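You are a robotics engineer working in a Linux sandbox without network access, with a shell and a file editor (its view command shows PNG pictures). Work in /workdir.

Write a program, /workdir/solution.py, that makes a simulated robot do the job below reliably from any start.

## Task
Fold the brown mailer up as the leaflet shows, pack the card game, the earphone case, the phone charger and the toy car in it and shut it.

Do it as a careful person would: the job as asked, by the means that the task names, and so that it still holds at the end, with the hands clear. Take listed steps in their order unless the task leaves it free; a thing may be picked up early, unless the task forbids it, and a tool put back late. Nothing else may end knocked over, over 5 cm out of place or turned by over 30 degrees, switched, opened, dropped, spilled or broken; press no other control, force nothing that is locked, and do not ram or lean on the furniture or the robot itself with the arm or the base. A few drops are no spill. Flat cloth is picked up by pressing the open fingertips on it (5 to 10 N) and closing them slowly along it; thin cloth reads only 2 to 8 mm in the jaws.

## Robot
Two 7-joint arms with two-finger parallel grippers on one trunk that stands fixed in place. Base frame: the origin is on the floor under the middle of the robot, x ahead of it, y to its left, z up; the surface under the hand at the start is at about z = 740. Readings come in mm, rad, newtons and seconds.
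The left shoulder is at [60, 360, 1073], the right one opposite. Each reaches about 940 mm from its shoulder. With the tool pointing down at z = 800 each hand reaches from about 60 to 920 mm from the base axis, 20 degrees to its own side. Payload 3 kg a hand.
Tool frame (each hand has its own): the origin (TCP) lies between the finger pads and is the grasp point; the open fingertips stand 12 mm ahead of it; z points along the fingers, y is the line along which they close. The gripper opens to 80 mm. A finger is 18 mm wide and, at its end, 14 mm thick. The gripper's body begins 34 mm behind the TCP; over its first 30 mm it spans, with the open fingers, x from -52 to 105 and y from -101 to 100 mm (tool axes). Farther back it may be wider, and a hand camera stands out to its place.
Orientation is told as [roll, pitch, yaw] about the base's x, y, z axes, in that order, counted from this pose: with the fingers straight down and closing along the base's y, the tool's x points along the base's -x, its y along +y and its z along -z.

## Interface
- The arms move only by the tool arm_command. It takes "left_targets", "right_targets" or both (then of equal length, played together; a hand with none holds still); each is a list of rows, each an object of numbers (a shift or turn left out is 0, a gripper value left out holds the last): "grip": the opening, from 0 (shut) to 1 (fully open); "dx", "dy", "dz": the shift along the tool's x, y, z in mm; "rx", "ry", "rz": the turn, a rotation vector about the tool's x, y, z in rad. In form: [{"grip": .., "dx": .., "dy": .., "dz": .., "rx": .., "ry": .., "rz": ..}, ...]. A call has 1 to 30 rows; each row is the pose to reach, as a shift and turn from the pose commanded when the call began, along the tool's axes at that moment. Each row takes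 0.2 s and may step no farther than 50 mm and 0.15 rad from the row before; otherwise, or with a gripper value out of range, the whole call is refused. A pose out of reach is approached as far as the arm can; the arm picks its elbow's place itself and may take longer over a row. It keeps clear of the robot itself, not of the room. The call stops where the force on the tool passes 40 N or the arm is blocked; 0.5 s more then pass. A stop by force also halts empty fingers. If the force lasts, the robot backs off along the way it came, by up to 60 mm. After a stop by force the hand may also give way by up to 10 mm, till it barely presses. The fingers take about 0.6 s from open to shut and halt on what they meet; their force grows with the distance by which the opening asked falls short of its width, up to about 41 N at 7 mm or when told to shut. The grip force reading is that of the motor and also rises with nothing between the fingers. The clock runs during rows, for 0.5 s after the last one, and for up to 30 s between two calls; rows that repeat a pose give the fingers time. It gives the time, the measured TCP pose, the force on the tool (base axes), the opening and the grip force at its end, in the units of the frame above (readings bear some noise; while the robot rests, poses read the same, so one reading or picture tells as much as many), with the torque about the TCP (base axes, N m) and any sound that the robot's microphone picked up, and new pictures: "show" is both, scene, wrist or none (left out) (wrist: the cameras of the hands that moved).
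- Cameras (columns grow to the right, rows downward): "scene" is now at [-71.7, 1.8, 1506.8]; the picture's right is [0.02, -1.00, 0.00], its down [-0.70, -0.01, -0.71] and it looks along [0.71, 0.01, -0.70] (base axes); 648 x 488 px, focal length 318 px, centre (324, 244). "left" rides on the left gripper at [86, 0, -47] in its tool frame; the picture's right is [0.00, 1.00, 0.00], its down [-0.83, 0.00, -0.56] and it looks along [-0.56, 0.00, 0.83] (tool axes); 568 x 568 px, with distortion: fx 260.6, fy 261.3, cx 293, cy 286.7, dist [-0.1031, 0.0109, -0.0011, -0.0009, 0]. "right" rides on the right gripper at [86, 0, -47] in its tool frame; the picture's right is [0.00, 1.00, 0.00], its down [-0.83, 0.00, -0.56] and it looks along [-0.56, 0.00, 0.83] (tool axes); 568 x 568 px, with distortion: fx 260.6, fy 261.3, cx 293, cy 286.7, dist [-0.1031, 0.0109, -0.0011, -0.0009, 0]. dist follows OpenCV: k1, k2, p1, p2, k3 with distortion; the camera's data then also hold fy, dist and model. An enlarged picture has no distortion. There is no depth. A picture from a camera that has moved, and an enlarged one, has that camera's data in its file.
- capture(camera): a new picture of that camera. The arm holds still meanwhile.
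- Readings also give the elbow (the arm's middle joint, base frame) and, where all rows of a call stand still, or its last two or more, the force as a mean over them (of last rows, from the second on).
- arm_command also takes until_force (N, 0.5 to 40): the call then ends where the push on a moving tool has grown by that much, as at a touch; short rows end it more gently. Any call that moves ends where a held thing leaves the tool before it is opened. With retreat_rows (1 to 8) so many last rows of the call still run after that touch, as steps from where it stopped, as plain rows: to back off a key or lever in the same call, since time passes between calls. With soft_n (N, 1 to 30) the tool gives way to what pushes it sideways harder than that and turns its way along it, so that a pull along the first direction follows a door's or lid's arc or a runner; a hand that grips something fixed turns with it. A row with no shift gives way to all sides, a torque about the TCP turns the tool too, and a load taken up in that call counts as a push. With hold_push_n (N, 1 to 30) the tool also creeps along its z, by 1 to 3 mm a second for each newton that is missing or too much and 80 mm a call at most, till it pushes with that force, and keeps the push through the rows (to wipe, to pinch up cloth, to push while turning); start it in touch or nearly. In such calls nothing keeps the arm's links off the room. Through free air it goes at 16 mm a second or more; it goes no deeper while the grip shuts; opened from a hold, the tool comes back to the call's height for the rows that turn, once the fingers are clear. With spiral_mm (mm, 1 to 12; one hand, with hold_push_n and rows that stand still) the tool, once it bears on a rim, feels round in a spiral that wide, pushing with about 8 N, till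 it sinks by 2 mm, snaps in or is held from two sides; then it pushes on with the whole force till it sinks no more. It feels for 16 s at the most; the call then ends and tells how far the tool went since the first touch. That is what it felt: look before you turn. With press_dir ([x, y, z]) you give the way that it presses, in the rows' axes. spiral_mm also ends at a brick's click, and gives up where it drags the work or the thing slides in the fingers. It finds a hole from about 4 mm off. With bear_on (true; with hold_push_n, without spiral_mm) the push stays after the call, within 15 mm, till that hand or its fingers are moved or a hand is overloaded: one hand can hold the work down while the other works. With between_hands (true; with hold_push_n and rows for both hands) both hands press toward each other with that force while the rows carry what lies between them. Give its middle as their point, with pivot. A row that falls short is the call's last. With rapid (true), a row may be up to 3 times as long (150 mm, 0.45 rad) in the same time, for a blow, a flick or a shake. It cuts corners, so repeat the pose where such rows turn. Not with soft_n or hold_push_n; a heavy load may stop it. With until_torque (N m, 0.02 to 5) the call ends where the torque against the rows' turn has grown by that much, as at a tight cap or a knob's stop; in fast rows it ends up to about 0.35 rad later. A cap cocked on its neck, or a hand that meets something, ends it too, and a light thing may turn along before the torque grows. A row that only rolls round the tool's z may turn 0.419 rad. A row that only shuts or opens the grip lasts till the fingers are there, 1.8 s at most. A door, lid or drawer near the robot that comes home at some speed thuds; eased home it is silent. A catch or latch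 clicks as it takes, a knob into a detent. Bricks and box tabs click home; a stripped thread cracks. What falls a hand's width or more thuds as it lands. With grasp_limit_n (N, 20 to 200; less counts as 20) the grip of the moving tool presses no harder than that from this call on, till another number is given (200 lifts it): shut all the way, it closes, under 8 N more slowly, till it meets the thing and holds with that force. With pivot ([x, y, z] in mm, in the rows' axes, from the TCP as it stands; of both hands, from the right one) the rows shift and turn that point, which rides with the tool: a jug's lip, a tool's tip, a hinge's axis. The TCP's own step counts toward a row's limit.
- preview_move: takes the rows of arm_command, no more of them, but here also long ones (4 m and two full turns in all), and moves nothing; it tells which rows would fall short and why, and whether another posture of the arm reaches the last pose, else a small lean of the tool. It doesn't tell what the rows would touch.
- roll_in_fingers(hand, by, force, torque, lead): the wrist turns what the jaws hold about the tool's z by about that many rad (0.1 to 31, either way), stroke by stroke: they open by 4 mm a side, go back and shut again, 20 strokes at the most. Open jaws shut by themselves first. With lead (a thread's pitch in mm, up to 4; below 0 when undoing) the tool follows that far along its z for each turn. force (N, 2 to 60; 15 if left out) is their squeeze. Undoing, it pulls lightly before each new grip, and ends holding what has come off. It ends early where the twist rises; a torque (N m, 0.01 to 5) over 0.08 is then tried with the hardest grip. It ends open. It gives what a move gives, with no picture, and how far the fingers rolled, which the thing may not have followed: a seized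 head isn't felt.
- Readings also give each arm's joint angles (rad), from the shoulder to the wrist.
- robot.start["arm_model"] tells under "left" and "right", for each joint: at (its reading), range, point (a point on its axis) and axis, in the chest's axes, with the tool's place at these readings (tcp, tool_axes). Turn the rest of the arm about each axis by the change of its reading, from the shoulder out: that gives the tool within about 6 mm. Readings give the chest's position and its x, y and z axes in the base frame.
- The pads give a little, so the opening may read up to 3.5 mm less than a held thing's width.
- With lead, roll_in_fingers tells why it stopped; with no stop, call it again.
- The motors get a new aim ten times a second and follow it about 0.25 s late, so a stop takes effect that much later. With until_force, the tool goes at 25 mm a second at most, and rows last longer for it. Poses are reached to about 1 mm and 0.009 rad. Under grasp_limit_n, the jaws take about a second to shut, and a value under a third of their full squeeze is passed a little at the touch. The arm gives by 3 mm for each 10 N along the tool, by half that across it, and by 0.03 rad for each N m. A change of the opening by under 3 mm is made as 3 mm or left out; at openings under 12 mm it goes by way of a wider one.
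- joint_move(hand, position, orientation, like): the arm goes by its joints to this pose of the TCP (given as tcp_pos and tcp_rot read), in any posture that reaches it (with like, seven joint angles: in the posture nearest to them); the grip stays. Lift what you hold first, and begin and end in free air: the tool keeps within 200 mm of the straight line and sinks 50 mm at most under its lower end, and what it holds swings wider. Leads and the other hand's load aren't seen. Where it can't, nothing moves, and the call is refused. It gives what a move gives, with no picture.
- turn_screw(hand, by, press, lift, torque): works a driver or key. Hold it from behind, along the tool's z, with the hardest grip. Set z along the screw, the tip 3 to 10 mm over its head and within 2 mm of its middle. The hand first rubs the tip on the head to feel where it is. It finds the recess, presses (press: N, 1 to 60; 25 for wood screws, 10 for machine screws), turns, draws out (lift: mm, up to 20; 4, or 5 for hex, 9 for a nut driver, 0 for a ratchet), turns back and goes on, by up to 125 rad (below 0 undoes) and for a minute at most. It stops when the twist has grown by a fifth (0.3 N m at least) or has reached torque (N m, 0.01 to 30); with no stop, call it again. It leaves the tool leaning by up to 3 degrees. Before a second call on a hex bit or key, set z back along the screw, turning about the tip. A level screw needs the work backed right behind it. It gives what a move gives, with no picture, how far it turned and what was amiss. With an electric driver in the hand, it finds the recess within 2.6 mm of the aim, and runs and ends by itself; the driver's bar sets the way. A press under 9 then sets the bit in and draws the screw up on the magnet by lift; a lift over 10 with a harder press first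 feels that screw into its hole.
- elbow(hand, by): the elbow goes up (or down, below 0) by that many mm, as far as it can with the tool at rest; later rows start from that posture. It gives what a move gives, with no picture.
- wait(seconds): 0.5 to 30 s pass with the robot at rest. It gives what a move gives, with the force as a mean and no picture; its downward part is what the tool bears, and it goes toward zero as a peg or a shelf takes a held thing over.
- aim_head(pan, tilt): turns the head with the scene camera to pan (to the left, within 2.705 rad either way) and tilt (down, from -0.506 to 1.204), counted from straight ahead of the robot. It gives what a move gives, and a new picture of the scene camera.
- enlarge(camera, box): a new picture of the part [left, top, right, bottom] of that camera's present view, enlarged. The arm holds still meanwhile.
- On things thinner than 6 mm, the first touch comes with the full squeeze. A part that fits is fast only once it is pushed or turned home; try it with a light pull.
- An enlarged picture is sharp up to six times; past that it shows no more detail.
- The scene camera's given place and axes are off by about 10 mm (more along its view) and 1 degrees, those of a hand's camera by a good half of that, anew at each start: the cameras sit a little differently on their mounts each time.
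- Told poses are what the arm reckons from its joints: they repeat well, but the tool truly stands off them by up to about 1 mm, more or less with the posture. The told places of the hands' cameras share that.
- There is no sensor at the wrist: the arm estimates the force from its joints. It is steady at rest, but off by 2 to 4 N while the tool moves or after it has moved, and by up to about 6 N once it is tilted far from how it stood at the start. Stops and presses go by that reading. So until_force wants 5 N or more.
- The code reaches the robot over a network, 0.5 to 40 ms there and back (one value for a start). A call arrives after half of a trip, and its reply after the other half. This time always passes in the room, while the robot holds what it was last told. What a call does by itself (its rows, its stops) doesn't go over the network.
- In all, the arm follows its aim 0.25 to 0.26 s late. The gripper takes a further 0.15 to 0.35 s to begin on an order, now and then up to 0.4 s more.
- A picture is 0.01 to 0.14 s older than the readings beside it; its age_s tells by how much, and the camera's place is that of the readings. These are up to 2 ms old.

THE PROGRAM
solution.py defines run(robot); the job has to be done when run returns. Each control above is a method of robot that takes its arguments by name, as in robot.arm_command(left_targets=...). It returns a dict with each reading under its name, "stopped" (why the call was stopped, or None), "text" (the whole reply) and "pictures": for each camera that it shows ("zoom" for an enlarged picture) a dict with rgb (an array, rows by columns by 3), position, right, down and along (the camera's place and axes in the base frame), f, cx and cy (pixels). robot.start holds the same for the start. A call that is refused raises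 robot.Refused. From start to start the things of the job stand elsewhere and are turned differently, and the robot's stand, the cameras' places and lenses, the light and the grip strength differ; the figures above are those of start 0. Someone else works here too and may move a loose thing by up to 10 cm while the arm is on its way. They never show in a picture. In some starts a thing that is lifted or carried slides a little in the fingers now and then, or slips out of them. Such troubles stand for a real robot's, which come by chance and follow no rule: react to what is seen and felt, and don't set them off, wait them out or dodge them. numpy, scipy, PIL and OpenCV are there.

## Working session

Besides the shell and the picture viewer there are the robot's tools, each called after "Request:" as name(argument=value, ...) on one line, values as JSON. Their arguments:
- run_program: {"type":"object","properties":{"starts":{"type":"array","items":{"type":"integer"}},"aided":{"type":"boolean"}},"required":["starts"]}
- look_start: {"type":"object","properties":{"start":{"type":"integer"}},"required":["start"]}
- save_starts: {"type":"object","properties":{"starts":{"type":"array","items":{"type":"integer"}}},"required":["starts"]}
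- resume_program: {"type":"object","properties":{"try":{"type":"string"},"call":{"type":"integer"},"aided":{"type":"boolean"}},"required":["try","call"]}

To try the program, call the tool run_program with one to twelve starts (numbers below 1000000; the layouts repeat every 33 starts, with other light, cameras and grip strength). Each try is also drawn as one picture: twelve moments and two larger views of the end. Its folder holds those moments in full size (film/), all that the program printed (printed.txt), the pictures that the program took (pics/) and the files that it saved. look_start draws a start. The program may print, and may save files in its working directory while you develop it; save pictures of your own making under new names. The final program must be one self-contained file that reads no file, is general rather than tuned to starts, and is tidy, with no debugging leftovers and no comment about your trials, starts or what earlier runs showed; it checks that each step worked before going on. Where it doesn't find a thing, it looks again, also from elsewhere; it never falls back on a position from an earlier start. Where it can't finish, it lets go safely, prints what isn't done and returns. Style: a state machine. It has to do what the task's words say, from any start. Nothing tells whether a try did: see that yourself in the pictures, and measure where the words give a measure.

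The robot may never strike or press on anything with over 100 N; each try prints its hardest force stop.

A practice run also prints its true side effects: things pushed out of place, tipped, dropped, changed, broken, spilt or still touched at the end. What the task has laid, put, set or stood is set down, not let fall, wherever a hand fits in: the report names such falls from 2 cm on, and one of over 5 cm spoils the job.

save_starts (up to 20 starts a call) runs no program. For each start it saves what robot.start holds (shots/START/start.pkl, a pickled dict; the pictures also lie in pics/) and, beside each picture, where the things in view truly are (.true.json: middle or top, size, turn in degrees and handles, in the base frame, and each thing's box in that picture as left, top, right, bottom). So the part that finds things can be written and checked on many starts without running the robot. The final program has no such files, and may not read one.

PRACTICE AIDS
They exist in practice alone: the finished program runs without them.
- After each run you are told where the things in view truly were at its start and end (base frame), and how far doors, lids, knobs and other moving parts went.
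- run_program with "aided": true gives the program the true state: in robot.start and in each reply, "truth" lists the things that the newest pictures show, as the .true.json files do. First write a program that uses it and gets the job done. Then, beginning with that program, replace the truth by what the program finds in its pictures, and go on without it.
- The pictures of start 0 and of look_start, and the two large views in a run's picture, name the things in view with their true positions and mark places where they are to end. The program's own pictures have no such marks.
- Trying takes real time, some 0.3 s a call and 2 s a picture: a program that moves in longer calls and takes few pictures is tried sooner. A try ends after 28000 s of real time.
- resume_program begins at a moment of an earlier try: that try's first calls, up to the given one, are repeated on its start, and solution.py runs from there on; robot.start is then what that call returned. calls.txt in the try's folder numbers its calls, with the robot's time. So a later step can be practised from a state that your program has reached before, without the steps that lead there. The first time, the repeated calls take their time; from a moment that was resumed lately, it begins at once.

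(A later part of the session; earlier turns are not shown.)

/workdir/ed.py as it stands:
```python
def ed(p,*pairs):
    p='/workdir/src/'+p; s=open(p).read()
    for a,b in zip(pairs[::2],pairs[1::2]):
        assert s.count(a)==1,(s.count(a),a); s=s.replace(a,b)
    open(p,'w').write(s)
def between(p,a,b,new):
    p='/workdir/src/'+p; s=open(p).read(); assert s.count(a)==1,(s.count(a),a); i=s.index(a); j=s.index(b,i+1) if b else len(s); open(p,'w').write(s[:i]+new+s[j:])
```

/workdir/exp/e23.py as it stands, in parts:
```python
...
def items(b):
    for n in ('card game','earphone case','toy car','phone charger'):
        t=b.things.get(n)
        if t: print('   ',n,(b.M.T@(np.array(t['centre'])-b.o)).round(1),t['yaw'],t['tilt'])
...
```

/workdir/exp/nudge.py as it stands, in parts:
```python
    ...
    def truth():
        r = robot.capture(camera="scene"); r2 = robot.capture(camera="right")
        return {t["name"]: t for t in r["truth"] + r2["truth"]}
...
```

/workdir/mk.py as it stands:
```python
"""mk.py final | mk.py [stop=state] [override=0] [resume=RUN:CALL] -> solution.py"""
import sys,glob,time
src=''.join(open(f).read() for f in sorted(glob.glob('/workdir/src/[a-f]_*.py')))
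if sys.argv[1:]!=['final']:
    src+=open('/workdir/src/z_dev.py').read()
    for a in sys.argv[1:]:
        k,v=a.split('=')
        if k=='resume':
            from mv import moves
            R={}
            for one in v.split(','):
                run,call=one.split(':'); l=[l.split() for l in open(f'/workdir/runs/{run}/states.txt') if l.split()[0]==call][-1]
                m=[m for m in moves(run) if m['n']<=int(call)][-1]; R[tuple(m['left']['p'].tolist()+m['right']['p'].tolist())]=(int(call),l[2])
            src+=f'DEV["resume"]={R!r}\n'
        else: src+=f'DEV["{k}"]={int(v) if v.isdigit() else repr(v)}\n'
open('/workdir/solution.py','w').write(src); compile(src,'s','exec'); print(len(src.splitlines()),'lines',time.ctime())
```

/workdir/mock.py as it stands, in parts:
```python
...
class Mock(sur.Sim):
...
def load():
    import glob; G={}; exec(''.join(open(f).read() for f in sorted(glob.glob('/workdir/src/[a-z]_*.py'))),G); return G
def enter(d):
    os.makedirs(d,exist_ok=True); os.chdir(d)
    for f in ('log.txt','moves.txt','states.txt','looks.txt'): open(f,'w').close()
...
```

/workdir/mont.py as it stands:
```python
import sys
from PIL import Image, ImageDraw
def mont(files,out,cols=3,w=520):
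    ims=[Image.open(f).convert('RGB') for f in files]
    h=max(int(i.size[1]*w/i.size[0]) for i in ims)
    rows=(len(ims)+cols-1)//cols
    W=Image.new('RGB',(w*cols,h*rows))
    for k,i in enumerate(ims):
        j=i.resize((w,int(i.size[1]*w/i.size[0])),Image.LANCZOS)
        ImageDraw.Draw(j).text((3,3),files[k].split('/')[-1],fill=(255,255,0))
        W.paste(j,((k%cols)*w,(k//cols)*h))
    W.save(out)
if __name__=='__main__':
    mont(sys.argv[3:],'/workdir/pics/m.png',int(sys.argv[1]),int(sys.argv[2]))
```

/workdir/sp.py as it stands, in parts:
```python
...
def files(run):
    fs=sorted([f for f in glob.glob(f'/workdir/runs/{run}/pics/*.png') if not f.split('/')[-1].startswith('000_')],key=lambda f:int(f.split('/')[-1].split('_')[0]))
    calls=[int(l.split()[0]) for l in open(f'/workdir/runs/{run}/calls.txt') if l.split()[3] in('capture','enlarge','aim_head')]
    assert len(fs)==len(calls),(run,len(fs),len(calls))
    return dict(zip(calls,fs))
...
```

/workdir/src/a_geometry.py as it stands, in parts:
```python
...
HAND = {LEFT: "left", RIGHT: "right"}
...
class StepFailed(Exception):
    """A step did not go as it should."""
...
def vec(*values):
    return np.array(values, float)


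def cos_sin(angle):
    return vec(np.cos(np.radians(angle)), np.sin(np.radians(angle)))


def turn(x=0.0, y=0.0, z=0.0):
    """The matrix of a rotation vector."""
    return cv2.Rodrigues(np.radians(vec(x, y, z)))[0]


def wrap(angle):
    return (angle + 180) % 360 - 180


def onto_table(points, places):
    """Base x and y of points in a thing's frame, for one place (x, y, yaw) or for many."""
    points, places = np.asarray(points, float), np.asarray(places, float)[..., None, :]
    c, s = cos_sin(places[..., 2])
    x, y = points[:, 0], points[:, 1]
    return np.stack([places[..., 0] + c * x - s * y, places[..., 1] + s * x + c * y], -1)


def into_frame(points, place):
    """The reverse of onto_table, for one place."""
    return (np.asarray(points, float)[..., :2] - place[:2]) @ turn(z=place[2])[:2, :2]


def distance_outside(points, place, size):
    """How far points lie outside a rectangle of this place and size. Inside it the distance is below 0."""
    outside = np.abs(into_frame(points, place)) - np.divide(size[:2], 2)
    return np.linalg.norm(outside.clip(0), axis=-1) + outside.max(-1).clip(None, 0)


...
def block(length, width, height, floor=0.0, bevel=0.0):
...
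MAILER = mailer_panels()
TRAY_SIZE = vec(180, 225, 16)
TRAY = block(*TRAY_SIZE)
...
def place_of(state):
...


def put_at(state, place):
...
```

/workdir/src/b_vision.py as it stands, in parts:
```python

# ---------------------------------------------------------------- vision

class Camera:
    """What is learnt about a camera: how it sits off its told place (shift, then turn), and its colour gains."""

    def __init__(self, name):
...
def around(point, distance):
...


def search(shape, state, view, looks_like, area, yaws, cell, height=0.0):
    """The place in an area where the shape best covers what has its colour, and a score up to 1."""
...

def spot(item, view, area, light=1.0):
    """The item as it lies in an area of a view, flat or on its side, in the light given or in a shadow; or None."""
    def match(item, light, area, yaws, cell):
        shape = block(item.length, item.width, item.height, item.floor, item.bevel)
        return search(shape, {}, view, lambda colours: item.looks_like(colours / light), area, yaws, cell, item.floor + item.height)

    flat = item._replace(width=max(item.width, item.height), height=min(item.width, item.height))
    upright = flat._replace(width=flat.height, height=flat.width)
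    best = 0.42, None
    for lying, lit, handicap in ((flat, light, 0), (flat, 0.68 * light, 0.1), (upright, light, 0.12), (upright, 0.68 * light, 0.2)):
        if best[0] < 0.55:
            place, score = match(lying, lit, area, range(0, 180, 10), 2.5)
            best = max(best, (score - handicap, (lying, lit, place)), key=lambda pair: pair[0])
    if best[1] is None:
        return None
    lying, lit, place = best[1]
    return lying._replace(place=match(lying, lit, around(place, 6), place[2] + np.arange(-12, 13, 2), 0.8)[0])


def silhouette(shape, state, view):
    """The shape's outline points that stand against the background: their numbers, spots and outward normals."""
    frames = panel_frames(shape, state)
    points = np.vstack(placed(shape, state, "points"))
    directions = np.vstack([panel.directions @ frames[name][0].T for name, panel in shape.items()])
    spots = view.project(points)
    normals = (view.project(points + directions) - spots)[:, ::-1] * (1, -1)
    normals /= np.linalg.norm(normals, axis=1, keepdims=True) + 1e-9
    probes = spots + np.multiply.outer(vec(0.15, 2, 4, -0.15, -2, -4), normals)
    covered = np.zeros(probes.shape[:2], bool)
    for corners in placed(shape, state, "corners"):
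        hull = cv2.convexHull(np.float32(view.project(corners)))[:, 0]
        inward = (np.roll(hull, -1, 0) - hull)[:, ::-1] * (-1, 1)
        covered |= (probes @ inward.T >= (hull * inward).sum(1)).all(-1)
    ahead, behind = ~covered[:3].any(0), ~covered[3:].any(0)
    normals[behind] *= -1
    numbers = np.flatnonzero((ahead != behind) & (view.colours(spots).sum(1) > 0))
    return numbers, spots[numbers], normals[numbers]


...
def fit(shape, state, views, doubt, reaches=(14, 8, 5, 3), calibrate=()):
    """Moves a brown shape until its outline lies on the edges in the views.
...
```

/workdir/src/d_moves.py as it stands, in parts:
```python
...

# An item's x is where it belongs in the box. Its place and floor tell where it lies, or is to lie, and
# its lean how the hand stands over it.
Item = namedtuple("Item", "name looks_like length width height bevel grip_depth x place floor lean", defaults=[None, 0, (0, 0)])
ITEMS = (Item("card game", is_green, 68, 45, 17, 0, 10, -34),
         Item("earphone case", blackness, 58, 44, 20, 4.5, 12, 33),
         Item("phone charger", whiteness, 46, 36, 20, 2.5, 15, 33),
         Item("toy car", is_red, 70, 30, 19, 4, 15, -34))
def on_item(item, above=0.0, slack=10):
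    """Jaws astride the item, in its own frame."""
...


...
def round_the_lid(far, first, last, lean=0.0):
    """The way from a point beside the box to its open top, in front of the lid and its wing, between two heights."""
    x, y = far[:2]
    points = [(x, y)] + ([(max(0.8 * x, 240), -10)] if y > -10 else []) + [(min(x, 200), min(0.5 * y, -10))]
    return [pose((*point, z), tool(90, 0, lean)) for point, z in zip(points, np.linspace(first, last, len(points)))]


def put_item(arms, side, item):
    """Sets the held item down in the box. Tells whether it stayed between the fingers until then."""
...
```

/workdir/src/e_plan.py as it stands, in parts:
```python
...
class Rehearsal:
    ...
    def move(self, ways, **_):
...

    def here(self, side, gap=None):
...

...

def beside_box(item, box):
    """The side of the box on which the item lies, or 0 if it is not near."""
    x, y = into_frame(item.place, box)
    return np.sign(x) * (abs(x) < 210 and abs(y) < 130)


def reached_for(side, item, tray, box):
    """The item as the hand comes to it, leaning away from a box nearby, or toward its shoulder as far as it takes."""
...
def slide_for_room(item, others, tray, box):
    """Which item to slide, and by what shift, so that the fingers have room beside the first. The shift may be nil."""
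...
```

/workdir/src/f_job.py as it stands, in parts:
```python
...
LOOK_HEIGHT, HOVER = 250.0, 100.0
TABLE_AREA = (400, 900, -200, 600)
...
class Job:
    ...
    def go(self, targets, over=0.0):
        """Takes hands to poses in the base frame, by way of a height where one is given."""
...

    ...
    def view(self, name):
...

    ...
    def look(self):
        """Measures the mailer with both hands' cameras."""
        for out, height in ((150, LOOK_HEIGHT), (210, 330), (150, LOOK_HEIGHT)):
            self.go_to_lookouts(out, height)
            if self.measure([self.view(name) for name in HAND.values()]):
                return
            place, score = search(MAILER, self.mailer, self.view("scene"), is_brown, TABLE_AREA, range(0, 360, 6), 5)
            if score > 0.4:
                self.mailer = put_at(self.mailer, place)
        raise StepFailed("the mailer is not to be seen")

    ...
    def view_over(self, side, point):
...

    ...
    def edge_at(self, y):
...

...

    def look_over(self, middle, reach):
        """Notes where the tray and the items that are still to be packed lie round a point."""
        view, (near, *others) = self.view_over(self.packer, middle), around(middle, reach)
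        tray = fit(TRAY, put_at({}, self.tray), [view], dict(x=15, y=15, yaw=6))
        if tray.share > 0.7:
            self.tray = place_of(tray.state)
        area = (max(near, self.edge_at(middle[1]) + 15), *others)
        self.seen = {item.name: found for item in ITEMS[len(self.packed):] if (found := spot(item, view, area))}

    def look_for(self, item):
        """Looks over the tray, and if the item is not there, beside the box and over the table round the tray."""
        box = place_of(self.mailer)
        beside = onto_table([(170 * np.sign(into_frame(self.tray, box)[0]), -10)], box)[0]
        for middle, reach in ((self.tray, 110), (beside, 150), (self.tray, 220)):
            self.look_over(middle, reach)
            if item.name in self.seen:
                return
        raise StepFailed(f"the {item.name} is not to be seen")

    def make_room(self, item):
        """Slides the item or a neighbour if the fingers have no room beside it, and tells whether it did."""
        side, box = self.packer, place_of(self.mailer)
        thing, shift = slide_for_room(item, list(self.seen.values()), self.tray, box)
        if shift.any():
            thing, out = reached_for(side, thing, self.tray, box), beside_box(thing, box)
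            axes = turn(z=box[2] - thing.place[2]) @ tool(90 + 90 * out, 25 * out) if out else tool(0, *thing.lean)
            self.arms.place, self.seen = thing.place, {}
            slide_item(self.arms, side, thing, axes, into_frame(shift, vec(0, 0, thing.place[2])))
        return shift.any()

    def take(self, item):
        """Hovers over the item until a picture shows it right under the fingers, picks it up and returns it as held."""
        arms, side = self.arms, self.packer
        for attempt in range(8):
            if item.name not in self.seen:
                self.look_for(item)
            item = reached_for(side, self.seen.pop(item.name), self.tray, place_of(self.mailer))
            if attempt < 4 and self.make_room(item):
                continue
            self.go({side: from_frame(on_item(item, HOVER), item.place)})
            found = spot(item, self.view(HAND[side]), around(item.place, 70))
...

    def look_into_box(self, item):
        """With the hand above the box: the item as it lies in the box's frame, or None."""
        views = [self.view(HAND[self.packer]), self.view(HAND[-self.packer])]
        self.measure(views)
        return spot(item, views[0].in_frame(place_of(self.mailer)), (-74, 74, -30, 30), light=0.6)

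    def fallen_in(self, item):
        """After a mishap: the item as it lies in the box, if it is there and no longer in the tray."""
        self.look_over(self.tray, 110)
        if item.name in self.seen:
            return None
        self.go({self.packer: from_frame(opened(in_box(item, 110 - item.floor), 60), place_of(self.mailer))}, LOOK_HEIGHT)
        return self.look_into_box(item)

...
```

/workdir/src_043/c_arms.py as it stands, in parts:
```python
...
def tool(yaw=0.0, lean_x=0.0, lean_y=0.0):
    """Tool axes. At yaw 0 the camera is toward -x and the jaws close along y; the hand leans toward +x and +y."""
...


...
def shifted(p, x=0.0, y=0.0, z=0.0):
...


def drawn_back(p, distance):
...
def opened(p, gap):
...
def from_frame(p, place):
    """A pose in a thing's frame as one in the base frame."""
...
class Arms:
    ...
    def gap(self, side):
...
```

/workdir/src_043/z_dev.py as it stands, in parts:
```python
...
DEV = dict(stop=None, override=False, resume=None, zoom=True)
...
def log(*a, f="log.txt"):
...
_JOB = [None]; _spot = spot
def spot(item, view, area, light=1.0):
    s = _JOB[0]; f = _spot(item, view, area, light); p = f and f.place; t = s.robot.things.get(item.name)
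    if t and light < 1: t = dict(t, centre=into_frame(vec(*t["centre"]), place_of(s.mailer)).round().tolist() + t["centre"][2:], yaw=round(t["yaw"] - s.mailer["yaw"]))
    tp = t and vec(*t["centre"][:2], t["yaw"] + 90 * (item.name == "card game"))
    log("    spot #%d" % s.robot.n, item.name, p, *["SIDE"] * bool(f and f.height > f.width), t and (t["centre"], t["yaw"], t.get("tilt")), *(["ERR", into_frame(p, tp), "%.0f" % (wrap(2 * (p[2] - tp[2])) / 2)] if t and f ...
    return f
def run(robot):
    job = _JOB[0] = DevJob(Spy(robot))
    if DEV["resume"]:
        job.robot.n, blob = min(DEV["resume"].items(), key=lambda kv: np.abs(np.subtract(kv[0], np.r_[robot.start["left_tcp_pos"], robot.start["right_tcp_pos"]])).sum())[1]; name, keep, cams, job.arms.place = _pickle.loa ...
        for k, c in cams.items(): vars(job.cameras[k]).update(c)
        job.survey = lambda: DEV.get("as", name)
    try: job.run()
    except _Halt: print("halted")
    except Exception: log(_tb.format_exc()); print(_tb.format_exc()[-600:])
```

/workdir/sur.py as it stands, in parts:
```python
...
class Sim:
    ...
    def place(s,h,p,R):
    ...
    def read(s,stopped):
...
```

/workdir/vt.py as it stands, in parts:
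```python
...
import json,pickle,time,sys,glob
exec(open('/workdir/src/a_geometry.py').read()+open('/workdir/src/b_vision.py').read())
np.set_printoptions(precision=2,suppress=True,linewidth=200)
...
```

```bash
cd /workdir; python - <<'E'
from ed import *
ed('z_dev.py','''def run(robot):
''','''_slide = slide_item
def slide_item(arms, side, item, axes, shift):
    log("    slide #%d" % _JOB[0].robot.n, item.name, item.place, shift); _slide(arms, side, item, axes, shift)
_put, _pick, _drilled = put_item, pick_item, set()
def _down(job, item, place, shift, lean=(0, 0)):
    arms, side = job.arms, job.packer
    item = reached_for(side, item._replace(place=place), job.tray, place_of(job.mailer))._replace(floor=0)
    flip = 1 if item.place[2] == place[2] else -1; arms.place = item.place
    arms.move({side: [shifted(arms.here(side), z=30), opened(on_item(item, 60), None)]}, step=30); arms.move({side: [opened(on_item(item, -2), None)]}, step=5, until_force=7)
    wide = arms.here(side, arms.gap(side) + 9); arms.move({side: [wide, wide, wide, drawn_back(wide, 25), drawn_back(wide, 80)]}, step=(10, 10, 10, 12, 30))
    if shift:
        out, box = beside_box(item, place_of(job.mailer)), place_of(job.mailer)
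        _slide(arms, side, item, turn(z=box[2] - item.place[2]) @ tool(90 + 90 * out, 25 * out) if out else tool(0, *item.lean), vec(0, flip * shift))
    raise StepFailed("drill")
def put_item(arms, side, item):
    job = _JOB[0]
    if DEV.get("drill") and item.name not in _drilled and item.name != "card game":
        _drilled.add(item.name); box = place_of(job.mailer); kind = (len(job.packed) + int(job.robot.start["left_tcp_pos"][0])) % 3
        log("    DRILL", item.name, ("box", "wall", "rim")[kind])
        if kind == 0:
            out = np.sign(into_frame(job.tray, box)[0])
            _down(job, item, vec(*onto_table([(out * (93 + 35 + item.width / 2), -12)], box)[0], box[2] - 90 * out), -32)
        k = max(range(4), key=lambda k: cos_sin(job.tray[2] + 90 * k) @ (box[:2] - job.tray[:2])); a = job.tray[2] + 90 * k
        _down(job, item, vec(*job.tray[:2] + cos_sin(a) * (TRAY_SIZE[k % 2] / 2 + (item.width / 2 + 26 if kind == 1 else 5)), a - 90), -21 * (kind == 1))
    return _put(arms, side, item)
def pick_item(arms, side, item):
    job = _JOB[0]
    if DEV.get("drill") and item.name == "card game" and item.name not in _drilled and "earphone case" in job.seen:
        _drilled.add(item.name); keep = arms.place; case = reached_for(side, job.seen["earphone case"], job.tray, place_of(job.mailer))
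        d = into_frame(keep, case.place)[1]; log("    DRILL crowd", d); arms.place = case.place
        _slide(arms, side, case, tool(0, *case.lean), vec(0, np.sign(d) * max(abs(d) - 44.5 - 8, 1))); arms.place = keep
        arms.move({side: [on_item(item, HOVER)]})
    return _pick(arms, side, item)
def run(robot):
''')
E
python mk.py drill=1; (timeout 560 python - <<'E'
import sys; sys.argv=['mock.py','9']
import mock,os
mock.enter('/workdir/mock/9'); G=mock.load(); G['DEV'].update(drill=1,stop='wings'); s=mock.Mock(9); G['run'](s)
L=open('log.txt').read(); print(L[L.index('PACK'):][:7000])
E
) | cut -c1-200
```

```text
1794 lines Sun Jan  3 14:58:46 2027
Trouble with packing the four things: a finger came down on the card game or its neighbour
Trouble with packing the four things: drill
Trouble with packing the four things: the earphone case met something above its place
Trouble with packing the four things: drill
Trouble with packing the four things: the phone charger does not stay in sight
Trouble with packing the four things: the phone charger does not stay in sight
Trouble with packing the four things: the phone charger does not stay in sight
Trouble with packing the four things: the phone charger does not stay in sight
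Not done: packing the four things, folding the lid's wings, shutting the lid, pressing the lid home
PACK  #109 t202
    station [580. 200. -90.] tray [745.7 -95.6  81. ]
    look #120 t217 ok 0.99 cpu0.1 back=85 front=85 lid=-19 Rwi=3 x=580 y=201 yaw=-90 | ERR 0.1 0.0 -0.0 Linwa=8 Lto=-8 Rinwa=8 Rto=-8
    spot #123 card game [704.5 -46.1 166. ] ([703.0, -47.0, 753.5], 76, 0) ERR [-1.2 -1.3] 0
    spot #123 earphone case [ 692.8 -126.8  168. ] ([691.0, -126.0, 755.0], 167, 0) ERR [-1.9  0.3] 1
    spot #123 phone charger [ 788.6 -146.8  160. ] ([786.0, -146.0, 755.0], 161, 0) ERR [-2.7 -0.1] -1
    spot #123 toy car [802.8 -63.5  -6. ] ([803.0, -64.0, 754.5], 177, 0) ERR [ 0.2 -0.5] -3
    spot #125 card game [704.1 -47.3 166. ] ([703.0, -47.0, 753.5], 76, 0) ERR [-1.1 -0. ] 0
    DRILL crowd 80.11213636457822
      TXT 132 ['stopped in row 6: touch']
      TXT 134 ['stopped in row 6: touch']
    FAILED StepFailed: a finger came down on the card game or its neighbour
    failed #135 t240 g80/79 back=85 front=85 lid=-19 Rwi=3 x=580 y=201 yaw=-90
    look #142 t248 ok 0.98 cpu0.2 back=85 front=85 lid=-19 Rwi=3 x=580 y=201 yaw=-90 | ERR 0.0 -0.0 -0.0 Linwa=8 Lto=-8 Rinwa=8 Rto=-8
PACK  #142 t248
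    spot #145 card game [704.5 -46.1 166. ] ([703.0, -47.0, 753.5], 76, 0) ERR [-1.2 -1.3] 0
    spot #145 earphone case [698.7 -99.4 168. ] ([696.8, -99.6, 755.0], 168, 0) ERR [-1.8 -0.6] 0
    spot #145 phone charger [ 788.6 -146.8  160. ] ([786.0, -146.0, 755.0], 161, 0) ERR [-2.7 -0.1] -1
    spot #145 toy car [802.8 -62.7  -6. ] ([803.0, -64.0, 754.5], 177, 0) ERR [ 0.3 -1.3] -3
    slide #145 earphone case [698.7 -99.4 348. ] [  3.3 -15.7]
    spot #151 card game [704.4 -46.1 166. ] ([703.0, -47.0, 753.5], 76, 0) ERR [-1.2 -1.2] 0
    spot #151 earphone case [ 698.6 -115.2  166. ] ([697.0, -114.6, 755.0], 167, 0) ERR [-1.7  0.2] -1
    spot #151 phone charger [ 788.5 -146.8  160. ] ([786.0, -146.0, 755.0], 161, 0) ERR [-2.6 -0.1] -1
    spot #151 toy car [802.7 -62.7  -6. ] ([803.0, -64.0, 754.5], 177, 0) ERR [ 0.3 -1.3] -3
    spot #153 card game [703.2 -46.5 166. ] ([703.0, -47.0, 753.5], 76, 0) ERR [-0.1 -0.6] 0
      touch right.palm>Lt:1
    look #163 t279 ok 1.00 cpu0.1 back=85 front=85 lid=-19 Rwi=3 x=580 y=200 yaw=-90 | ERR 0.3 0.3 -0.0 Linwa=8 Lto=-8 Rinwa=8 Rto=-8
    spot #163 card game [-34.5   2.   90. ] ([-34.0, 2.0, 751.3], 180, 0) ERR [ 0.  -0.5] 0
PACK 1 #164 t281
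    spot #167 earphone case [ 698.2 -114.8  166. ] ([697.0, -114.6, 755.0], 167, 0) ERR [-1.2 -0.1] -1
    DRILL earphone case box
      TXT 173 ['stopped in row 13: touch']
    FAILED StepFailed: drill
      touch right.palm>Rw:2
    failed #179 t308 g80/-0 back=85 front=85 lid=-18 Rwi=3 x=579 y=208 yaw=-88
    look #186 t313 ok 0.98 cpu0.1 back=85 front=85 lid=-18 Rwi=3 x=579 y=208 yaw=-88 | ERR 0.0 -0.0 -0.0 Linwa=8 Lto=-8 Rinwa=8 Rto=-8
PACK 1 #186 t313
    spot #189 earphone case None ([568.5, 84.3, 750.0], -179, 0)
    spot #189 phone charger [ 788.5 -146.7  160. ] ([786.0, -146.0, 755.0], 161, 0) ERR [-2.7 -0.1] -1
    spot #189 toy car [802.7 -63.4  -6. ] ([803.0, -64.0, 754.5], 177, 0) ERR [ 0.3 -0.5] -3
    look #193 t322 ok 0.99 cpu0.1 back=85 front=85 lid=-18 Rwi=3 x=579 y=208 yaw=-88 | ERR 0.3 0.2 0.0 Linwa=8 Lto=-8 Rinwa=8 Rto=-8
    spot #193 earphone case None ([124.0, -14.0, 750.0], -91, 0)
    spot #195 earphone case None ([568.5, 84.3, 750.0], -179, 0)
    spot #195 phone charger [ 788.6 -146.8  160. ] ([786.0, -146.0, 755.0], 161, 0) ERR [-2.7 -0.1] -1
    spot #195 toy car [802.8 -63.5  -6. ] ([803.0, -64.0, 754.5], 177, 0) ERR [ 0.3 -0.5] -3
    spot #197 earphone case [569.3  85.1   2. ] ([568.5, 84.3, 750.0], -179, 0) ERR [-0.8 -0.8] 1
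    spot #197 phone charger [499.3 148.3 102. ] ([786.0, -146.0, 755.0], 161, 0) ERR [ 366.9 -184.9] -59
    spot #197 toy car None ([803.0, -64.0, 754.5], 177, 0)
    slide #197 earphone case [569.3  85.1   2. ] [ -1.1 -32. ]
    spot #203 earphone case None ([568.6, 53.0, 750.0], -179, 0)
    spot #203 phone charger [ 788.3 -146.6  160. ] ([786.0, -146.0, 755.0], 161, 0) ERR [-2.4 -0.1] -1
    spot #203 toy car [802.5 -63.3  -6. ] ([803.0, -64.0, 754.5], 177, 0) ERR [ 0.5 -0.6] -3
    spot #205 earphone case [568.5  53.5   2. ] ([568.6, 53.0, 750.0], -179, 0) ERR [ 0.1 -0.5] 1
    spot #205 phone charger [499.3 148.3 102. ] ([786.0, -146.0, 755.0], 161, 0) ERR [ 366.9 -184.9] -59
    spot #205 toy car None ([803.0, -64.0, 754.5], 177, 0)
    spot #207 earphone case [569.8  53.9  -2. ] ([568.6, 53.0, 750.0], -179, 0) ERR [-1.2 -0.9] -3
      TXT 213 ['stopped in row 5: touch']
    FAILED StepFailed: the earphone case met something above its place
    failed #214 t354 g80/47 back=85 front=85 lid=-18 Rwi=3 x=586 y=243 yaw=-92
      TXT 216 ['stopped in row 2: touch']
    look #222 t363 ok 0.98 cpu0.1 back=85 front=85 lid=-18 Rwi=3 x=586 y=243 yaw=-92 | ERR -0.0 -0.1 -0.0 Linwa=8 Lto=-8 Rinwa=8 Rto=-8
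PACK 1 #222 t363
    spot #225 earphone case None ([575.9, 175.8, 764.8], -178, 90)
    spot #225 phone charger [ 789.1 -146.6  162. ] ([786.0, -146.0, 755.0], 161, 0) ERR [-3.1 -0.4] 1
    spot #225 toy car [803.3 -63.3  -6. ] ([803.0, -64.0, 754.5], 177, 0) ERR [-0.3 -0.7] -3
    look #229 t371 ok 1.00 cpu0.1 back=85 front=85 lid=-18 Rwi=3 x=586 y=243 yaw=-92 | ERR 0.3 0.1 0.0 Linwa=8 Lto=-8 Rinwa=8 Rto=-8
    spot #229 earphone case [ 72.9  -3.5 104. ] ([68.0, -8.0, 764.8], -86, 90) ERR [-4.1  5.2] 10
PACK 2 #230 t373
    spot #233 phone charger [ 787.  -146.2  160. ] ([786.0, -146.0, 755.0], 161, 0) ERR [-1.  -0.1] -1
    DRILL phone charger wall
      TXT 239 ['stopped in row 13: touch']
    FAILED StepFailed: drill
    failed #245 t397 g80/-0 back=85 front=85 lid=-18 Rwi=3 x=586 y=243 yaw=-92
    look #252 t405 ok 0.99 cpu0.1 back=85 front=85 lid=-18 Rwi=3 x=586 y=243 yaw=-92 | ERR -0.0 0.0 -0.0 Linwa=8 Lto=-8 Rinwa=8 Rto=-8
PACK 2 #252 t405
    spot #255 phone charger [761.1  14.6 170. ] ([761.9, 15.3, 750.0], 170, 0) ERR [0.7 0.8] 0
    spot #255 toy car [802.8 -62.7  -6. ] ([803.0, -64.0, 754.5], 177, 0) ERR [ 0.3 -1.3] -3
    slide #255 phone charger [761.1  14.6 350. ] [ 4.4 21.1]
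    spot #261 phone charger None ([769.4, 35.7, 750.0], 169, 0)
    spot #261 toy car [802.9 -62.8  -6. ] ([803.0, -64.0, 754.5], 177, 0) ERR [ 0.2 -1.2] -3
    spot #263 phone charger [503.4 180.7  88. ] ([769.4, 35.7, 750.0], 169, 0) ERR [288.8 -91.6] -81
    spot #263 toy car None ([803.0, -64.0, 754.5], 177, 0)
    slide #263 phone charger [503.4 180.7  88. ] [-1.1 32. ]
      TXT 265 ['stopped in row 5: touch']
    spot #269 phone charger None ([769.4, 35.7, 750.0], 169, 0)
    spot #269 toy car [802.4 -62.7  -6. ] ([803.0, -64.0, 754.5], 177, 0) ERR [ 0.6 -1.3] -3
    spot #271 phone charger [504.2 191.1  88. ] ([769.4, 35.7, 750.0], 169, 0) ERR [ 290. -102.] -81
    spot #271 toy car None ([803.0, -64.0, 754.5], 177, 0)
    slide #271 phone charger [504.2 191.1  88. ] [-1.1 32. ]
      TXT 273 ['stopped in row 5: touch']
    spot #277 phone charger None ([769.4, 35.7, 750.0], 169, 0)
    spot #277 toy car [802.5 -62.7  -6. ] ([803.0, -64.0, 754.5], 17
```

```bash
cd /workdir; grep -h -A3 -E "spot #(171|173) " runs/043_start17/log.txt | cut -c1-140 | head -8; grep -h -E "spot #(182|192|202|221|240|259) " runs/043_start42/log.txt | cut -c1-140; grep -E "^(20[8-9]|21[0-4]) " mock/9/moves.txt | sed 's/ l \[.* r \[/ r [/' | cut -c1-100
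python - <<'E'
from sp import *
import subprocess
F=files('043_start42'); G=files('043_start17')
subprocess.run(['python','mont.py','2','560',F[180],F[182],F[202],G[171]])
E
```

```text
    spot #171 card game None ([606.0, -173.0, 757.0], 93.0, 14)
    spot #171 earphone case None ([780.0, -222.0, 755.0], -85.0, 0)
    spot #171 toy car None ([684.0, -136.0, 754.0], -75.0, 0)
    spot #171 phone charger None ([767.0, -126.0, 755.0], -91.0, 0)
    spot #173 card game [ 604.7 -172.8    4. ] ([606.0, -173.0, 757.0], 93.0, 14) ERR [ 1.3 -0.2] 1
    spot #173 earphone case [ 783.  -223.6   86. ] ([780.0, -222.0, 755.0], -85.0, 0) ERR [1.9 2.8] -9
    spot #173 toy car [ 684.  -136.1  106. ] ([684.0, -136.0, 754.0], -75.0, 0) ERR [ 0.1 -0.1] 1
    spot #173 phone charger [ 774.6 -114.5   90. ] ([767.0, -126.0, 755.0], -91.0, 0) ERR [-11.6   7.4] 1
    spot #182 earphone case None ([582.0, 167.0, 753.0], -179.0, 0)
    spot #182 toy car None ([803.0, -64.0, 754.0], 177.0, 0)
    spot #182 phone charger None ([786.0, -146.0, 755.0], 161.0, 0)
    spot #192 earphone case None ([582.0, 167.0, 753.0], -179.0, 0)
    spot #192 toy car None ([803.0, -64.0, 754.0], 177.0, 0)
    spot #192 phone charger None ([786.0, -146.0, 755.0], 161.0, 0)
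    spot #202 earphone case None ([555.0, 210.0, 753.0], 169.0, 0)
    spot #202 toy car None ([803.0, -64.0, 754.0], 177.0, 0)
    spot #202 phone charger [499.5  99.7  90. ] ([786.0, -146.0, 755.0], 161.0, 0) ERR [ 350.9 -139.1] -71
    spot #221 earphone case None ([555.0, 210.0, 753.0], 169.0, 0)
    spot #221 toy car None ([803.0, -64.0, 754.0], 177.0, 0)
    spot #221 phone charger None ([786.0, -146.0, 755.0], 161.0, 0)
    spot #240 earphone case None ([555.0, 210.0, 753.0], 169.0, 0)
    spot #240 toy car None ([803.0, -64.0, 754.0], 177.0, 0)
    spot #240 phone charger None ([786.0, -146.0, 755.0], 161.0, 0)
    spot #259 earphone case None ([555.0, 210.0, 753.0], 169.0, 0)
    spot #259 toy car None ([803.0, -64.0, 754.0], 177.0, 0)
    spot #259 phone charger None ([786.0, -146.0, 755.0], 161.0, 0)
208 346.1 r [569.3  41.  803.5] F[0. 0. 0.] g54 q[ 0.   0.3  0.3  2.   0.   1.  -1. ]
209 348.3 r [569.7  51.1 760.5] F[-0. -0.  2.] g54 q[ 0.   0.3  0.3  2.   0.   1.  -1. ]
210 349.2 r [569.9  51.1 760.3] F[ 1. -0.  2.] g47 q[ 0.   0.3  0.3  2.   0.   1.  -1. ]
211 350.3 r [569.7  51.1 794.3] F[ 0.  0. -0.] g47 q[ 0.   0.3  0.3  2.   0.   1.  -1. ]
212 352.2 r [582.3 176.  831.9] F[ 0.  0. -0.] g47 q[ 0.   0.3  0.3  2.   0.   1.  -1. ]
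213 353.6 r [582.6 176.5 815.9] F[0. 0. 1.] g47 q[ 0.   0.3  0.3  2.   0.   1.  -1. ]
```

View /workdir/pics/m.png

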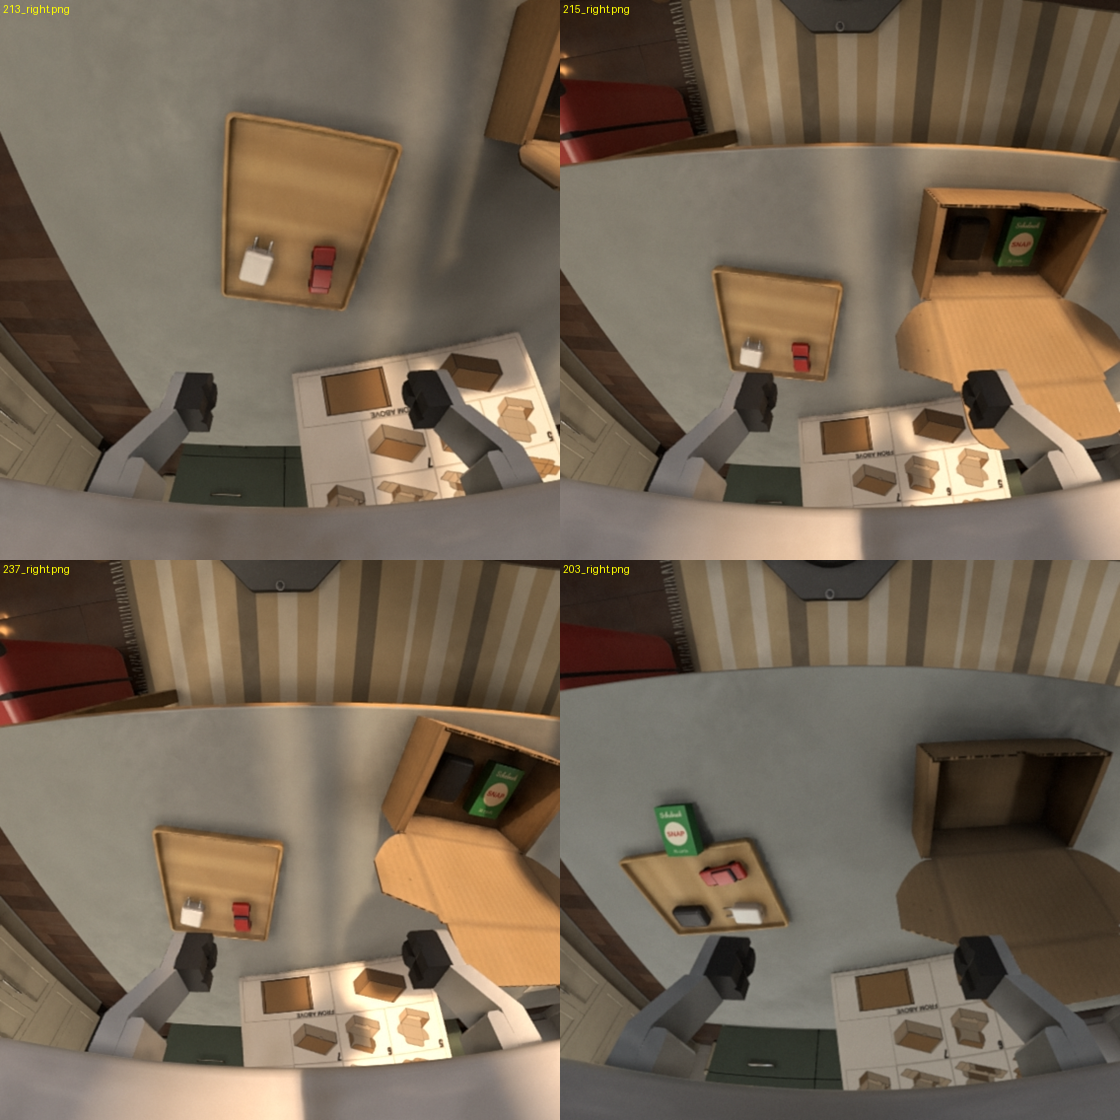

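```bash
cd /workdir; python - <<'E'
from ed import *
between('b_vision.py','def spot(','def silhouette(','''def spot(item, view, area, light=1.0):
    """The item as it lies in an area of a view, flat or on its side, in about the light given; or None."""
    def match(item, light, area, yaws, cell):
        shape = block(item.length, item.width, item.height, item.floor, item.bevel)
        return search(shape, {}, view, lambda colours: item.looks_like(colours / light), area, yaws, cell, item.floor + item.height)

    flat = item._replace(width=max(item.width, item.height), height=min(item.width, item.height))
    upright = flat._replace(width=flat.height, height=flat.width)
    best = 0.42, None
    for lying, lit, handicap in ((flat, 1, 0), (flat, 1.25, 0.1), (flat, 0.68, 0.1), (upright, 1, 0.12), (upright, 0.68, 0.2)):
        if best[0] < SURE:
            place, score = match(lying, lit * light, area, range(0, 180, 10), 2.5)
            best = max(best, (score - handicap, (lying, lit, place)), key=lambda pair: pair[0])
    if best[1] is None:
        return None
    score, (lying, lit, place) = best
    return lying._replace(place=match(lying, lit * light, around(place, 6), place[2] + np.arange(-12, 13, 2), 0.8)[0], score=score)


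''')
ed('b_vision.py','''# ---------------------------------------------------------------- vision
''','''# ---------------------------------------------------------------- vision

SURE = 0.55

''')
ed('d_moves.py','''# An item's x is where it belongs in the box. Its place and floor tell where it lies, or is to lie, and
# its lean how the hand stands over it.
Item = namedtuple("Item", "name looks_like length width height bevel grip_depth x place floor lean", defaults=[None, 0, (0, 0)])
''','''# An item's x is where it belongs in the box. Its place and floor tell where it lies, or is to lie, its
# score how surely it was seen there, and its lean how the hand stands over it.
Item = namedtuple("Item", "name looks_like length width height bevel grip_depth x place floor score lean",
                  defaults=[None, 0, 0, (0, 0)])
''')
between('f_job.py','    def look_over(','    def look_into_box(','''    def look_over(self, middle, reach):
        """Notes where the tray and the items that are still to be packed lie round a point, unless seen better before."""
        view, (near, *others) = self.view_over(self.packer, middle), around(middle, reach)
        tray = fit(TRAY, put_at({}, self.tray), [view], dict(x=15, y=15, yaw=6))
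        if tray.share > 0.7 and not self.seen:
            self.tray = place_of(tray.state)
        for item in ITEMS[len(self.packed):]:
            found = spot(item, view, (max(near, self.edge_at(middle[1]) + 15), *others))
            if found and found.score > self.seen.get(item.name, item).score and not is_in_box(found, place_of(self.mailer)):
                self.seen[item.name] = found

    def look_for(self, item):
        """Looks over the tray, and unless the item is surely there, beside the box and over the table round the tray."""
        box, self.seen = place_of(self.mailer), {}
        beside = onto_table([(170 * np.sign(into_frame(self.tray, box)[0]), -10)], box)[0]
        for middle, reach in ((self.tray, 140), (beside, 150), (self.tray, 240)):
            self.look_over(middle, reach)
            if self.seen.get(item.name, item).score > SURE:
                return
        if item.name not in self.seen:
            raise StepFailed(f"the {item.name} is not to be seen")

    def make_room(self, item):
        """Slides the item or a neighbour if the fingers have no room beside it, and tells whether it did."""
        side, box = self.packer, place_of(self.mailer)
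        thing, shift = slide_for_room(item, [other for other in self.seen.values() if other.score > SURE], self.tray, box)
        if shift.any():
            thing, out = reached_for(side, thing, self.tray, box), beside_box(thing, box)
            axes = turn(z=box[2] - thing.place[2]) @ tool(90 + 90 * out, 25 * out) if out else tool(0, *thing.lean)
            self.arms.place, self.seen = thing.place, {}
            slide_item(self.arms, side, thing, axes, into_frame(shift, vec(0, 0, thing.place[2])))
        return shift.any()

    def take(self, item):
        """Hovers over the item until a picture shows it right under the fingers, picks it up and returns it as held."""
        arms, side = self.arms, self.packer
        for attempt in range(8):
            if item.name not in self.seen:
                self.look_for(item)
            below = reached_for(side, self.seen.pop(item.name), self.tray, place_of(self.mailer))
            self.go({side: from_frame(on_item(below, HOVER), below.place)})
            found = spot(below, self.view(HAND[side]), around(below.place, 70))
            if not found:
                continue
            twist = wrap(2 * (found.place[2] - below.place[2])) / 2
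            if np.linalg.norm(found.place[:2] - below.place[:2]) > 15 or abs(twist) > 20:
                self.seen[item.name] = found
            elif attempt > 4 or not self.make_room(found):
                arms.place, self.disturbed = vec(*found.place[:2], below.place[2] + twist), True
                pick_item(arms, side, found)
                return found
        raise StepFailed(f"the {item.name} does not stay in sight")

''')
ed('f_job.py','''        self.look_over(self.tray, 110)
        if item.name in self.seen:
            return None
''','''        self.seen = {}
        self.look_over(self.tray, 140)
        if self.seen.get(item.name, item).score > SURE:
            return None
        self.seen = {}
''')
ed('e_plan.py','''def beside_box(''','''def is_in_box(item, box):
    return distance_outside(item.place, box, (187, 113)) < 5


def beside_box(''')
ed('z_dev.py','''*["SIDE"] * bool(f and f.height > f.width), t and (t["centre"], t["yaw"], t.get("tilt")),''','''*["SIDE"] * bool(f and f.height > f.width), t and (t["centre"], t["yaw"], t.get("tilt")), f and "s%.2f" % f.score or "",''')
E
python mk.py drill=1; cat > md.py <<'E'
import sys,mock,os,numpy as np
i=int(sys.argv[1]); mock.enter(f'/workdir/mock/{i}'); G=mock.load(); G['DEV'].update(drill=1,stop='wings'); s=mock.Mock(i); last=[None]
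def hook(s,k):
    q=s.truth(); p=np.array([q['x'],q['y'],q['yaw']])
    if last[0] is not None and np.abs(p-last[0]).max()>1.5 and 'PACK' in open('log.txt').read(): open('log.txt','a').write('      BOX MOVED before %d: %s %s\n'%(G['_JOB'][0].robot.n+1,(p-last[0]).round(),{k:round(v) for k,v in s.touch.items() if v>.3}))
    last[0]=p
s.hook=hook; G['run'](s)
L=open('log.txt').read(); print(L[L.index('PACK'):])
E
timeout 570 python md.py 9 | grep -v -E "spot|look #|failed #" | cut -c1-220
```

```text
1806 lines Sun Jan  3 15:05:29 2027
Trouble with packing the four things: a finger came down on the card game or its neighbour
Trouble with packing the four things: drill
Trouble with packing the four things: drill
Trouble with packing the four things: drill
Trouble with packing the four things: the mailer is not to be seen
Trouble with packing the four things: the mailer is not to be seen
Trouble with packing the four things: the mailer is not to be seen
Trouble with packing the four things: the mailer is not to be seen
Not done: packing the four things, folding the lid's wings, shutting the lid, pressing the lid home
PACK  #109 t202
    station [580. 200. -90.] tray [745.7 -95.6  81. ]
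      BOX MOVED before 114: [  30. -109.   -5.] {}
    DRILL crowd 80.11213636457822
      TXT 132 ['stopped in row 6: touch']
      TXT 134 ['stopped in row 6: touch']
    FAILED StepFailed: a finger came down on the card game or its neighbour
PACK  #142 t248
    slide #147 earphone case [698.7 -99.4 348. ] [ -0.6 -16.5]
      touch right.palm>Lt:1
PACK 1 #166 t283
    DRILL earphone case box
      TXT 175 ['stopped in row 13: touch']
      BOX MOVED before 180: [-2.  8.  1.] {'right.palm>Rw': 1}
    FAILED StepFailed: drill
PACK 1 #188 t315
    slide #201 earphone case [568.9  84.9   0. ] [  0. -32.]
      TXT 217 ['stopped in row 15: touch']
PACK 2 #222 t363
    DRILL phone charger wall
      TXT 231 ['stopped in row 13: touch']
    FAILED StepFailed: drill
PACK 2 #244 t395
    slide #249 phone charger [762.3  15.  348. ] [ 3.7 21.2]
      BOX MOVED before 254: [-6. -3. -3.] {'right.cam>Rw': 1}
      BOX MOVED before 263: [-45. 174. -30.] {'right.cam>Rw': 1, 'right.tipm>table': 3, 'right.palm>Rw': 4, 'right.palm>lid': 9}
      touch right.palm>Rw:4 right.palm>lid:9
      BOX MOVED before 268: [-6. -0. -4.] {}
PACK 3 #268 t430
    DRILL toy car rim
      TXT 277 ['stopped in row 11: touch']
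    FAILED StepFailed: drill
    FAILED StepFailed: the mailer is not to be seen
    FAILED StepFailed: the mailer is not to be seen
    FAILED StepFailed: the mailer is not to be seen
    FAILED StepFailed: the mailer is not to be seen
```

```bash
cd /workdir; grep -E "look #" mock/9/log.txt | tail -16 | head -8 | cut -c1-200; python - <<'E'
from ed import *
ed('d_moves.py','''    points = [(x, y)] + ([(max(0.8 * x, 240), -10)] if y > -10 else []) + [(min(x, 200), min(0.5 * y, -10))]
''','''    points = [(x, y)]
    if y > -10:
        points += [(240, y)] * bool(x < 240) + [(max(0.8 * x, 240), -10)]
    points += [(min(x, 200), min(0.5 * y, -10))]
''')
ed('z_dev.py','@ (box[:2] - job.tray[:2]))','@ (onto_table([(240, -10)], box)[0] - job.tray[:2]))')
E
```

```text
    look #195 t323 ok 0.98 cpu0.1 back=85 front=85 lid=-18 Rwi=3 x=579 y=208 yaw=-88 | ERR 0.3 0.2 0.0 Linwa=8 Lto=-8 Rinwa=8 Rto=-8
    look #221 t361 ok 0.99 cpu0.1 back=85 front=85 lid=-18 Rwi=3 x=578 y=208 yaw=-88 | ERR 0.3 0.2 0.0 Linwa=8 Lto=-8 Rinwa=8 Rto=-8
    look #244 t395 ok 0.98 cpu0.1 back=85 front=85 lid=-18 Rwi=3 x=578 y=208 yaw=-88 | ERR -0.0 -0.0 -0.0 Linwa=8 Lto=-8 Rinwa=8 Rto=-8
    look #267 t429 LOST 0.00 cpu1.1 front=85 lid=-8 Rwi=4 x=521 y=379 yaw=-125 | ERR 57.1 -171.1 37.3 back=-5 Linwa=8 Lto=-8 lid=-10 Rinwa=8 Rto=-8 x=57 y=-171 yaw=37
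    look #286 t453 LOST 0.00 cpu0.9 front=85 lid=-11 Rwi=4 x=521 y=379 yaw=-125 | ERR 57.1 -171.1 37.3 back=-4 Linwa=8 Lto=-8 lid=-7 Rinwa=8 Rto=-8 x=57 y=-171 yaw=37
    look #292 t457 LOST 0.11 cpu0.6 front=85 lid=-11 Rwi=4 x=521 y=380 yaw=-125 | ERR -166.3 -144.5 -66.5 back=-4 Linwa=8 Lto=-8 lid=-7 Rinwa=8 Rto=-8 x=-166 y=-145 yaw=-67
    look #298 t459 LOST 0.07 cpu0.7 front=85 lid=-11 Rwi=4 x=521 y=380 yaw=-125 | ERR -166.3 -144.5 -66.5 back=-4 Linwa=8 Lto=-8 lid=-7 Rinwa=8 Rto=-8 x=-166 y=-145 yaw=-67
    look #307 t464 LOST 0.07 cpu0.8 front=85 lid=-11 Rwi=4 x=521 y=380 yaw=-125 | ERR -166.3 -144.5 -66.5 back=-4 Linwa=8 Lto=-8 lid=-7 Rinwa=8 Rto=-8 x=-166 y=-145 yaw=-67
```

```bash
cd /workdir; python - <<'E'
from ed import *
ed('f_job.py','''            place, score = search(MAILER, self.mailer, self.view("scene"), is_brown, TABLE_AREA, range(0, 360, 6), 5)
''','''            left_of_tray = (*TABLE_AREA[:2], self.tray[1] + 160, TABLE_AREA[3])
            place, score = search(MAILER, self.mailer, self.view("scene"), is_brown, left_of_tray, range(0, 360, 6), 5)
''')
E
python mk.py drill=1; (timeout 570 python md.py 9 > o1.txt &  timeout 570 python md.py 3 > o2.txt; wait);  cat o1.txt o2.txt | grep -v -E "spot|look #|failed #|Trouble" | cut -c1-220
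```

```text
1810 lines Sun Jan  3 15:09:40 2027
halted
PACK  #109 t202
    station [580. 200. -90.] tray [745.7 -95.6  81. ]
      BOX MOVED before 114: [  30. -109.   -5.] {}
    DRILL crowd 80.11213636457822
      TXT 132 ['stopped in row 6: touch']
      TXT 134 ['stopped in row 6: touch']
    FAILED StepFailed: a finger came down on the card game or its neighbour
PACK  #142 t248
    slide #147 earphone case [698.7 -99.4 348. ] [ -0.6 -16.5]
      touch right.palm>Lt:1
PACK 1 #166 t283
    DRILL earphone case box
      TXT 175 ['stopped in row 13: touch']
      BOX MOVED before 180: [-2.  8.  1.] {'right.palm>Rw': 1}
    FAILED StepFailed: drill
PACK 1 #188 t315
    slide #201 earphone case [568.9  84.9   0. ] [  0. -32.]
      TXT 217 ['stopped in row 15: touch']
PACK 2 #222 t363
    DRILL phone charger wall
    FAILED StepFailed: drill
PACK 2 #244 t395
    slide #249 phone charger [609.2 -72.4  76. ] [ 3.9 17.5]
PACK 3 #270 t437
    DRILL toy car rim
      TXT 279 ['stopped in row 10: touch']
    FAILED StepFailed: drill
PACK 3 #288 t459
    slide #295 toy car [613.8 -66.9  78. ] [ 4.5 17.3]
      TXT 297 ['stopped in row 5: touch']
    slide #303 toy car [618.1 -62.5  90. ] [12. 20.]
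      TXT 305 ['stopped in row 5: touch']
    slide #313 toy car [618.7 -63.   90. ] [-0. 24.]
      TXT 315 ['stopped in row 5: touch']
WINGS 4 #337 t536

halted
PACK  #98 t185
    station [566.7 101.8 -94.9] tray [ 709.  -307.7   34. ]
    DRILL crowd -82.35312491696338
      TXT 110 ['stopped in row 6: touch']
      TXT 112 ['stopped in row 5: touch']
    FAILED StepFailed: a finger came down on the card game or its neighbour
PACK  #120 t218
    slide #125 earphone case [ 745.1 -342.2  300. ] [ 1.1 17.9]
      touch right.palm>Lt:2
PACK 1 #144 t260
    DRILL earphone case box
      TXT 153 ['stopped in row 13: touch']
      BOX MOVED before 158: [-1.  8.  1.] {'right.palm>Rw': 1}
    FAILED StepFailed: drill
PACK 1 #166 t293
    slide #179 earphone case [546.5 -13.1  -4. ] [  2.2 -31.9]
      BOX MOVED before 195: [ 6. 22. -3.] {'right.tipm>table': 3}
      TXT 195 ['stopped in row 6: touch']
    FAILED StepFailed: the earphone case met something above its place
      TXT 198 ['stopped in row 2: touch']
PACK 1 #204 t346
PACK 2 #212 t357
    DRILL phone charger wall
    FAILED StepFailed: drill
PACK 2 #236 t392
    slide #241 phone charger [ 633.1 -193.7   34. ] [ 2.3 17.7]
      TXT 255 ['stopped in row 13: touch']
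PACK 3 #260 t429
    DRILL toy car rim
      TXT 269 ['stopped in row 11: touch']
    FAILED StepFailed: drill
PACK 3 #278 t452
    slide #285 toy car [ 644.3 -188.3   38. ] [ 3.5 17.5]
      TXT 287 ['stopped in row 5: touch']
    slide #295 toy car [ 645.1 -188.4   36. ] [ 2.9 17.6]
      TXT 297 ['stopped in row 5: touch']
      TXT 307 ['stopped in row 6: touch']
      TXT 309 ['stopped in row 2: touch']
      BOX MOVED before 313: [ 22. 135.  -0.] {}
      TXT 313 ['stopped in row 2: touch']
    FAILED StepFailed: the toy car met something above its place
      TXT 316 ['stopped in row 2: touch']
PACK 3 #328 t510
    slide #341 toy car [562.5 156.  354. ] [  3.8 -35.8]
      BOX MOVED before 344: [-1.  4.  1.] {'right.palm>Rw': 3}
    slide #351 toy car [563.4 157.7 352. ] [  5.  -35.6]
    slide #361 toy car [563.4 158.5 352. ] [ -2.9 -36.8]
      BOX MOVED before 377: [ 4. 36.  3.] {'right.palm>Rw': 3, 'right.tipm>table': 8}
      TXT 377 ['stopped in row 11: touch']
      touch right.palm>Rw:3
WINGS 4 #387 t603
```

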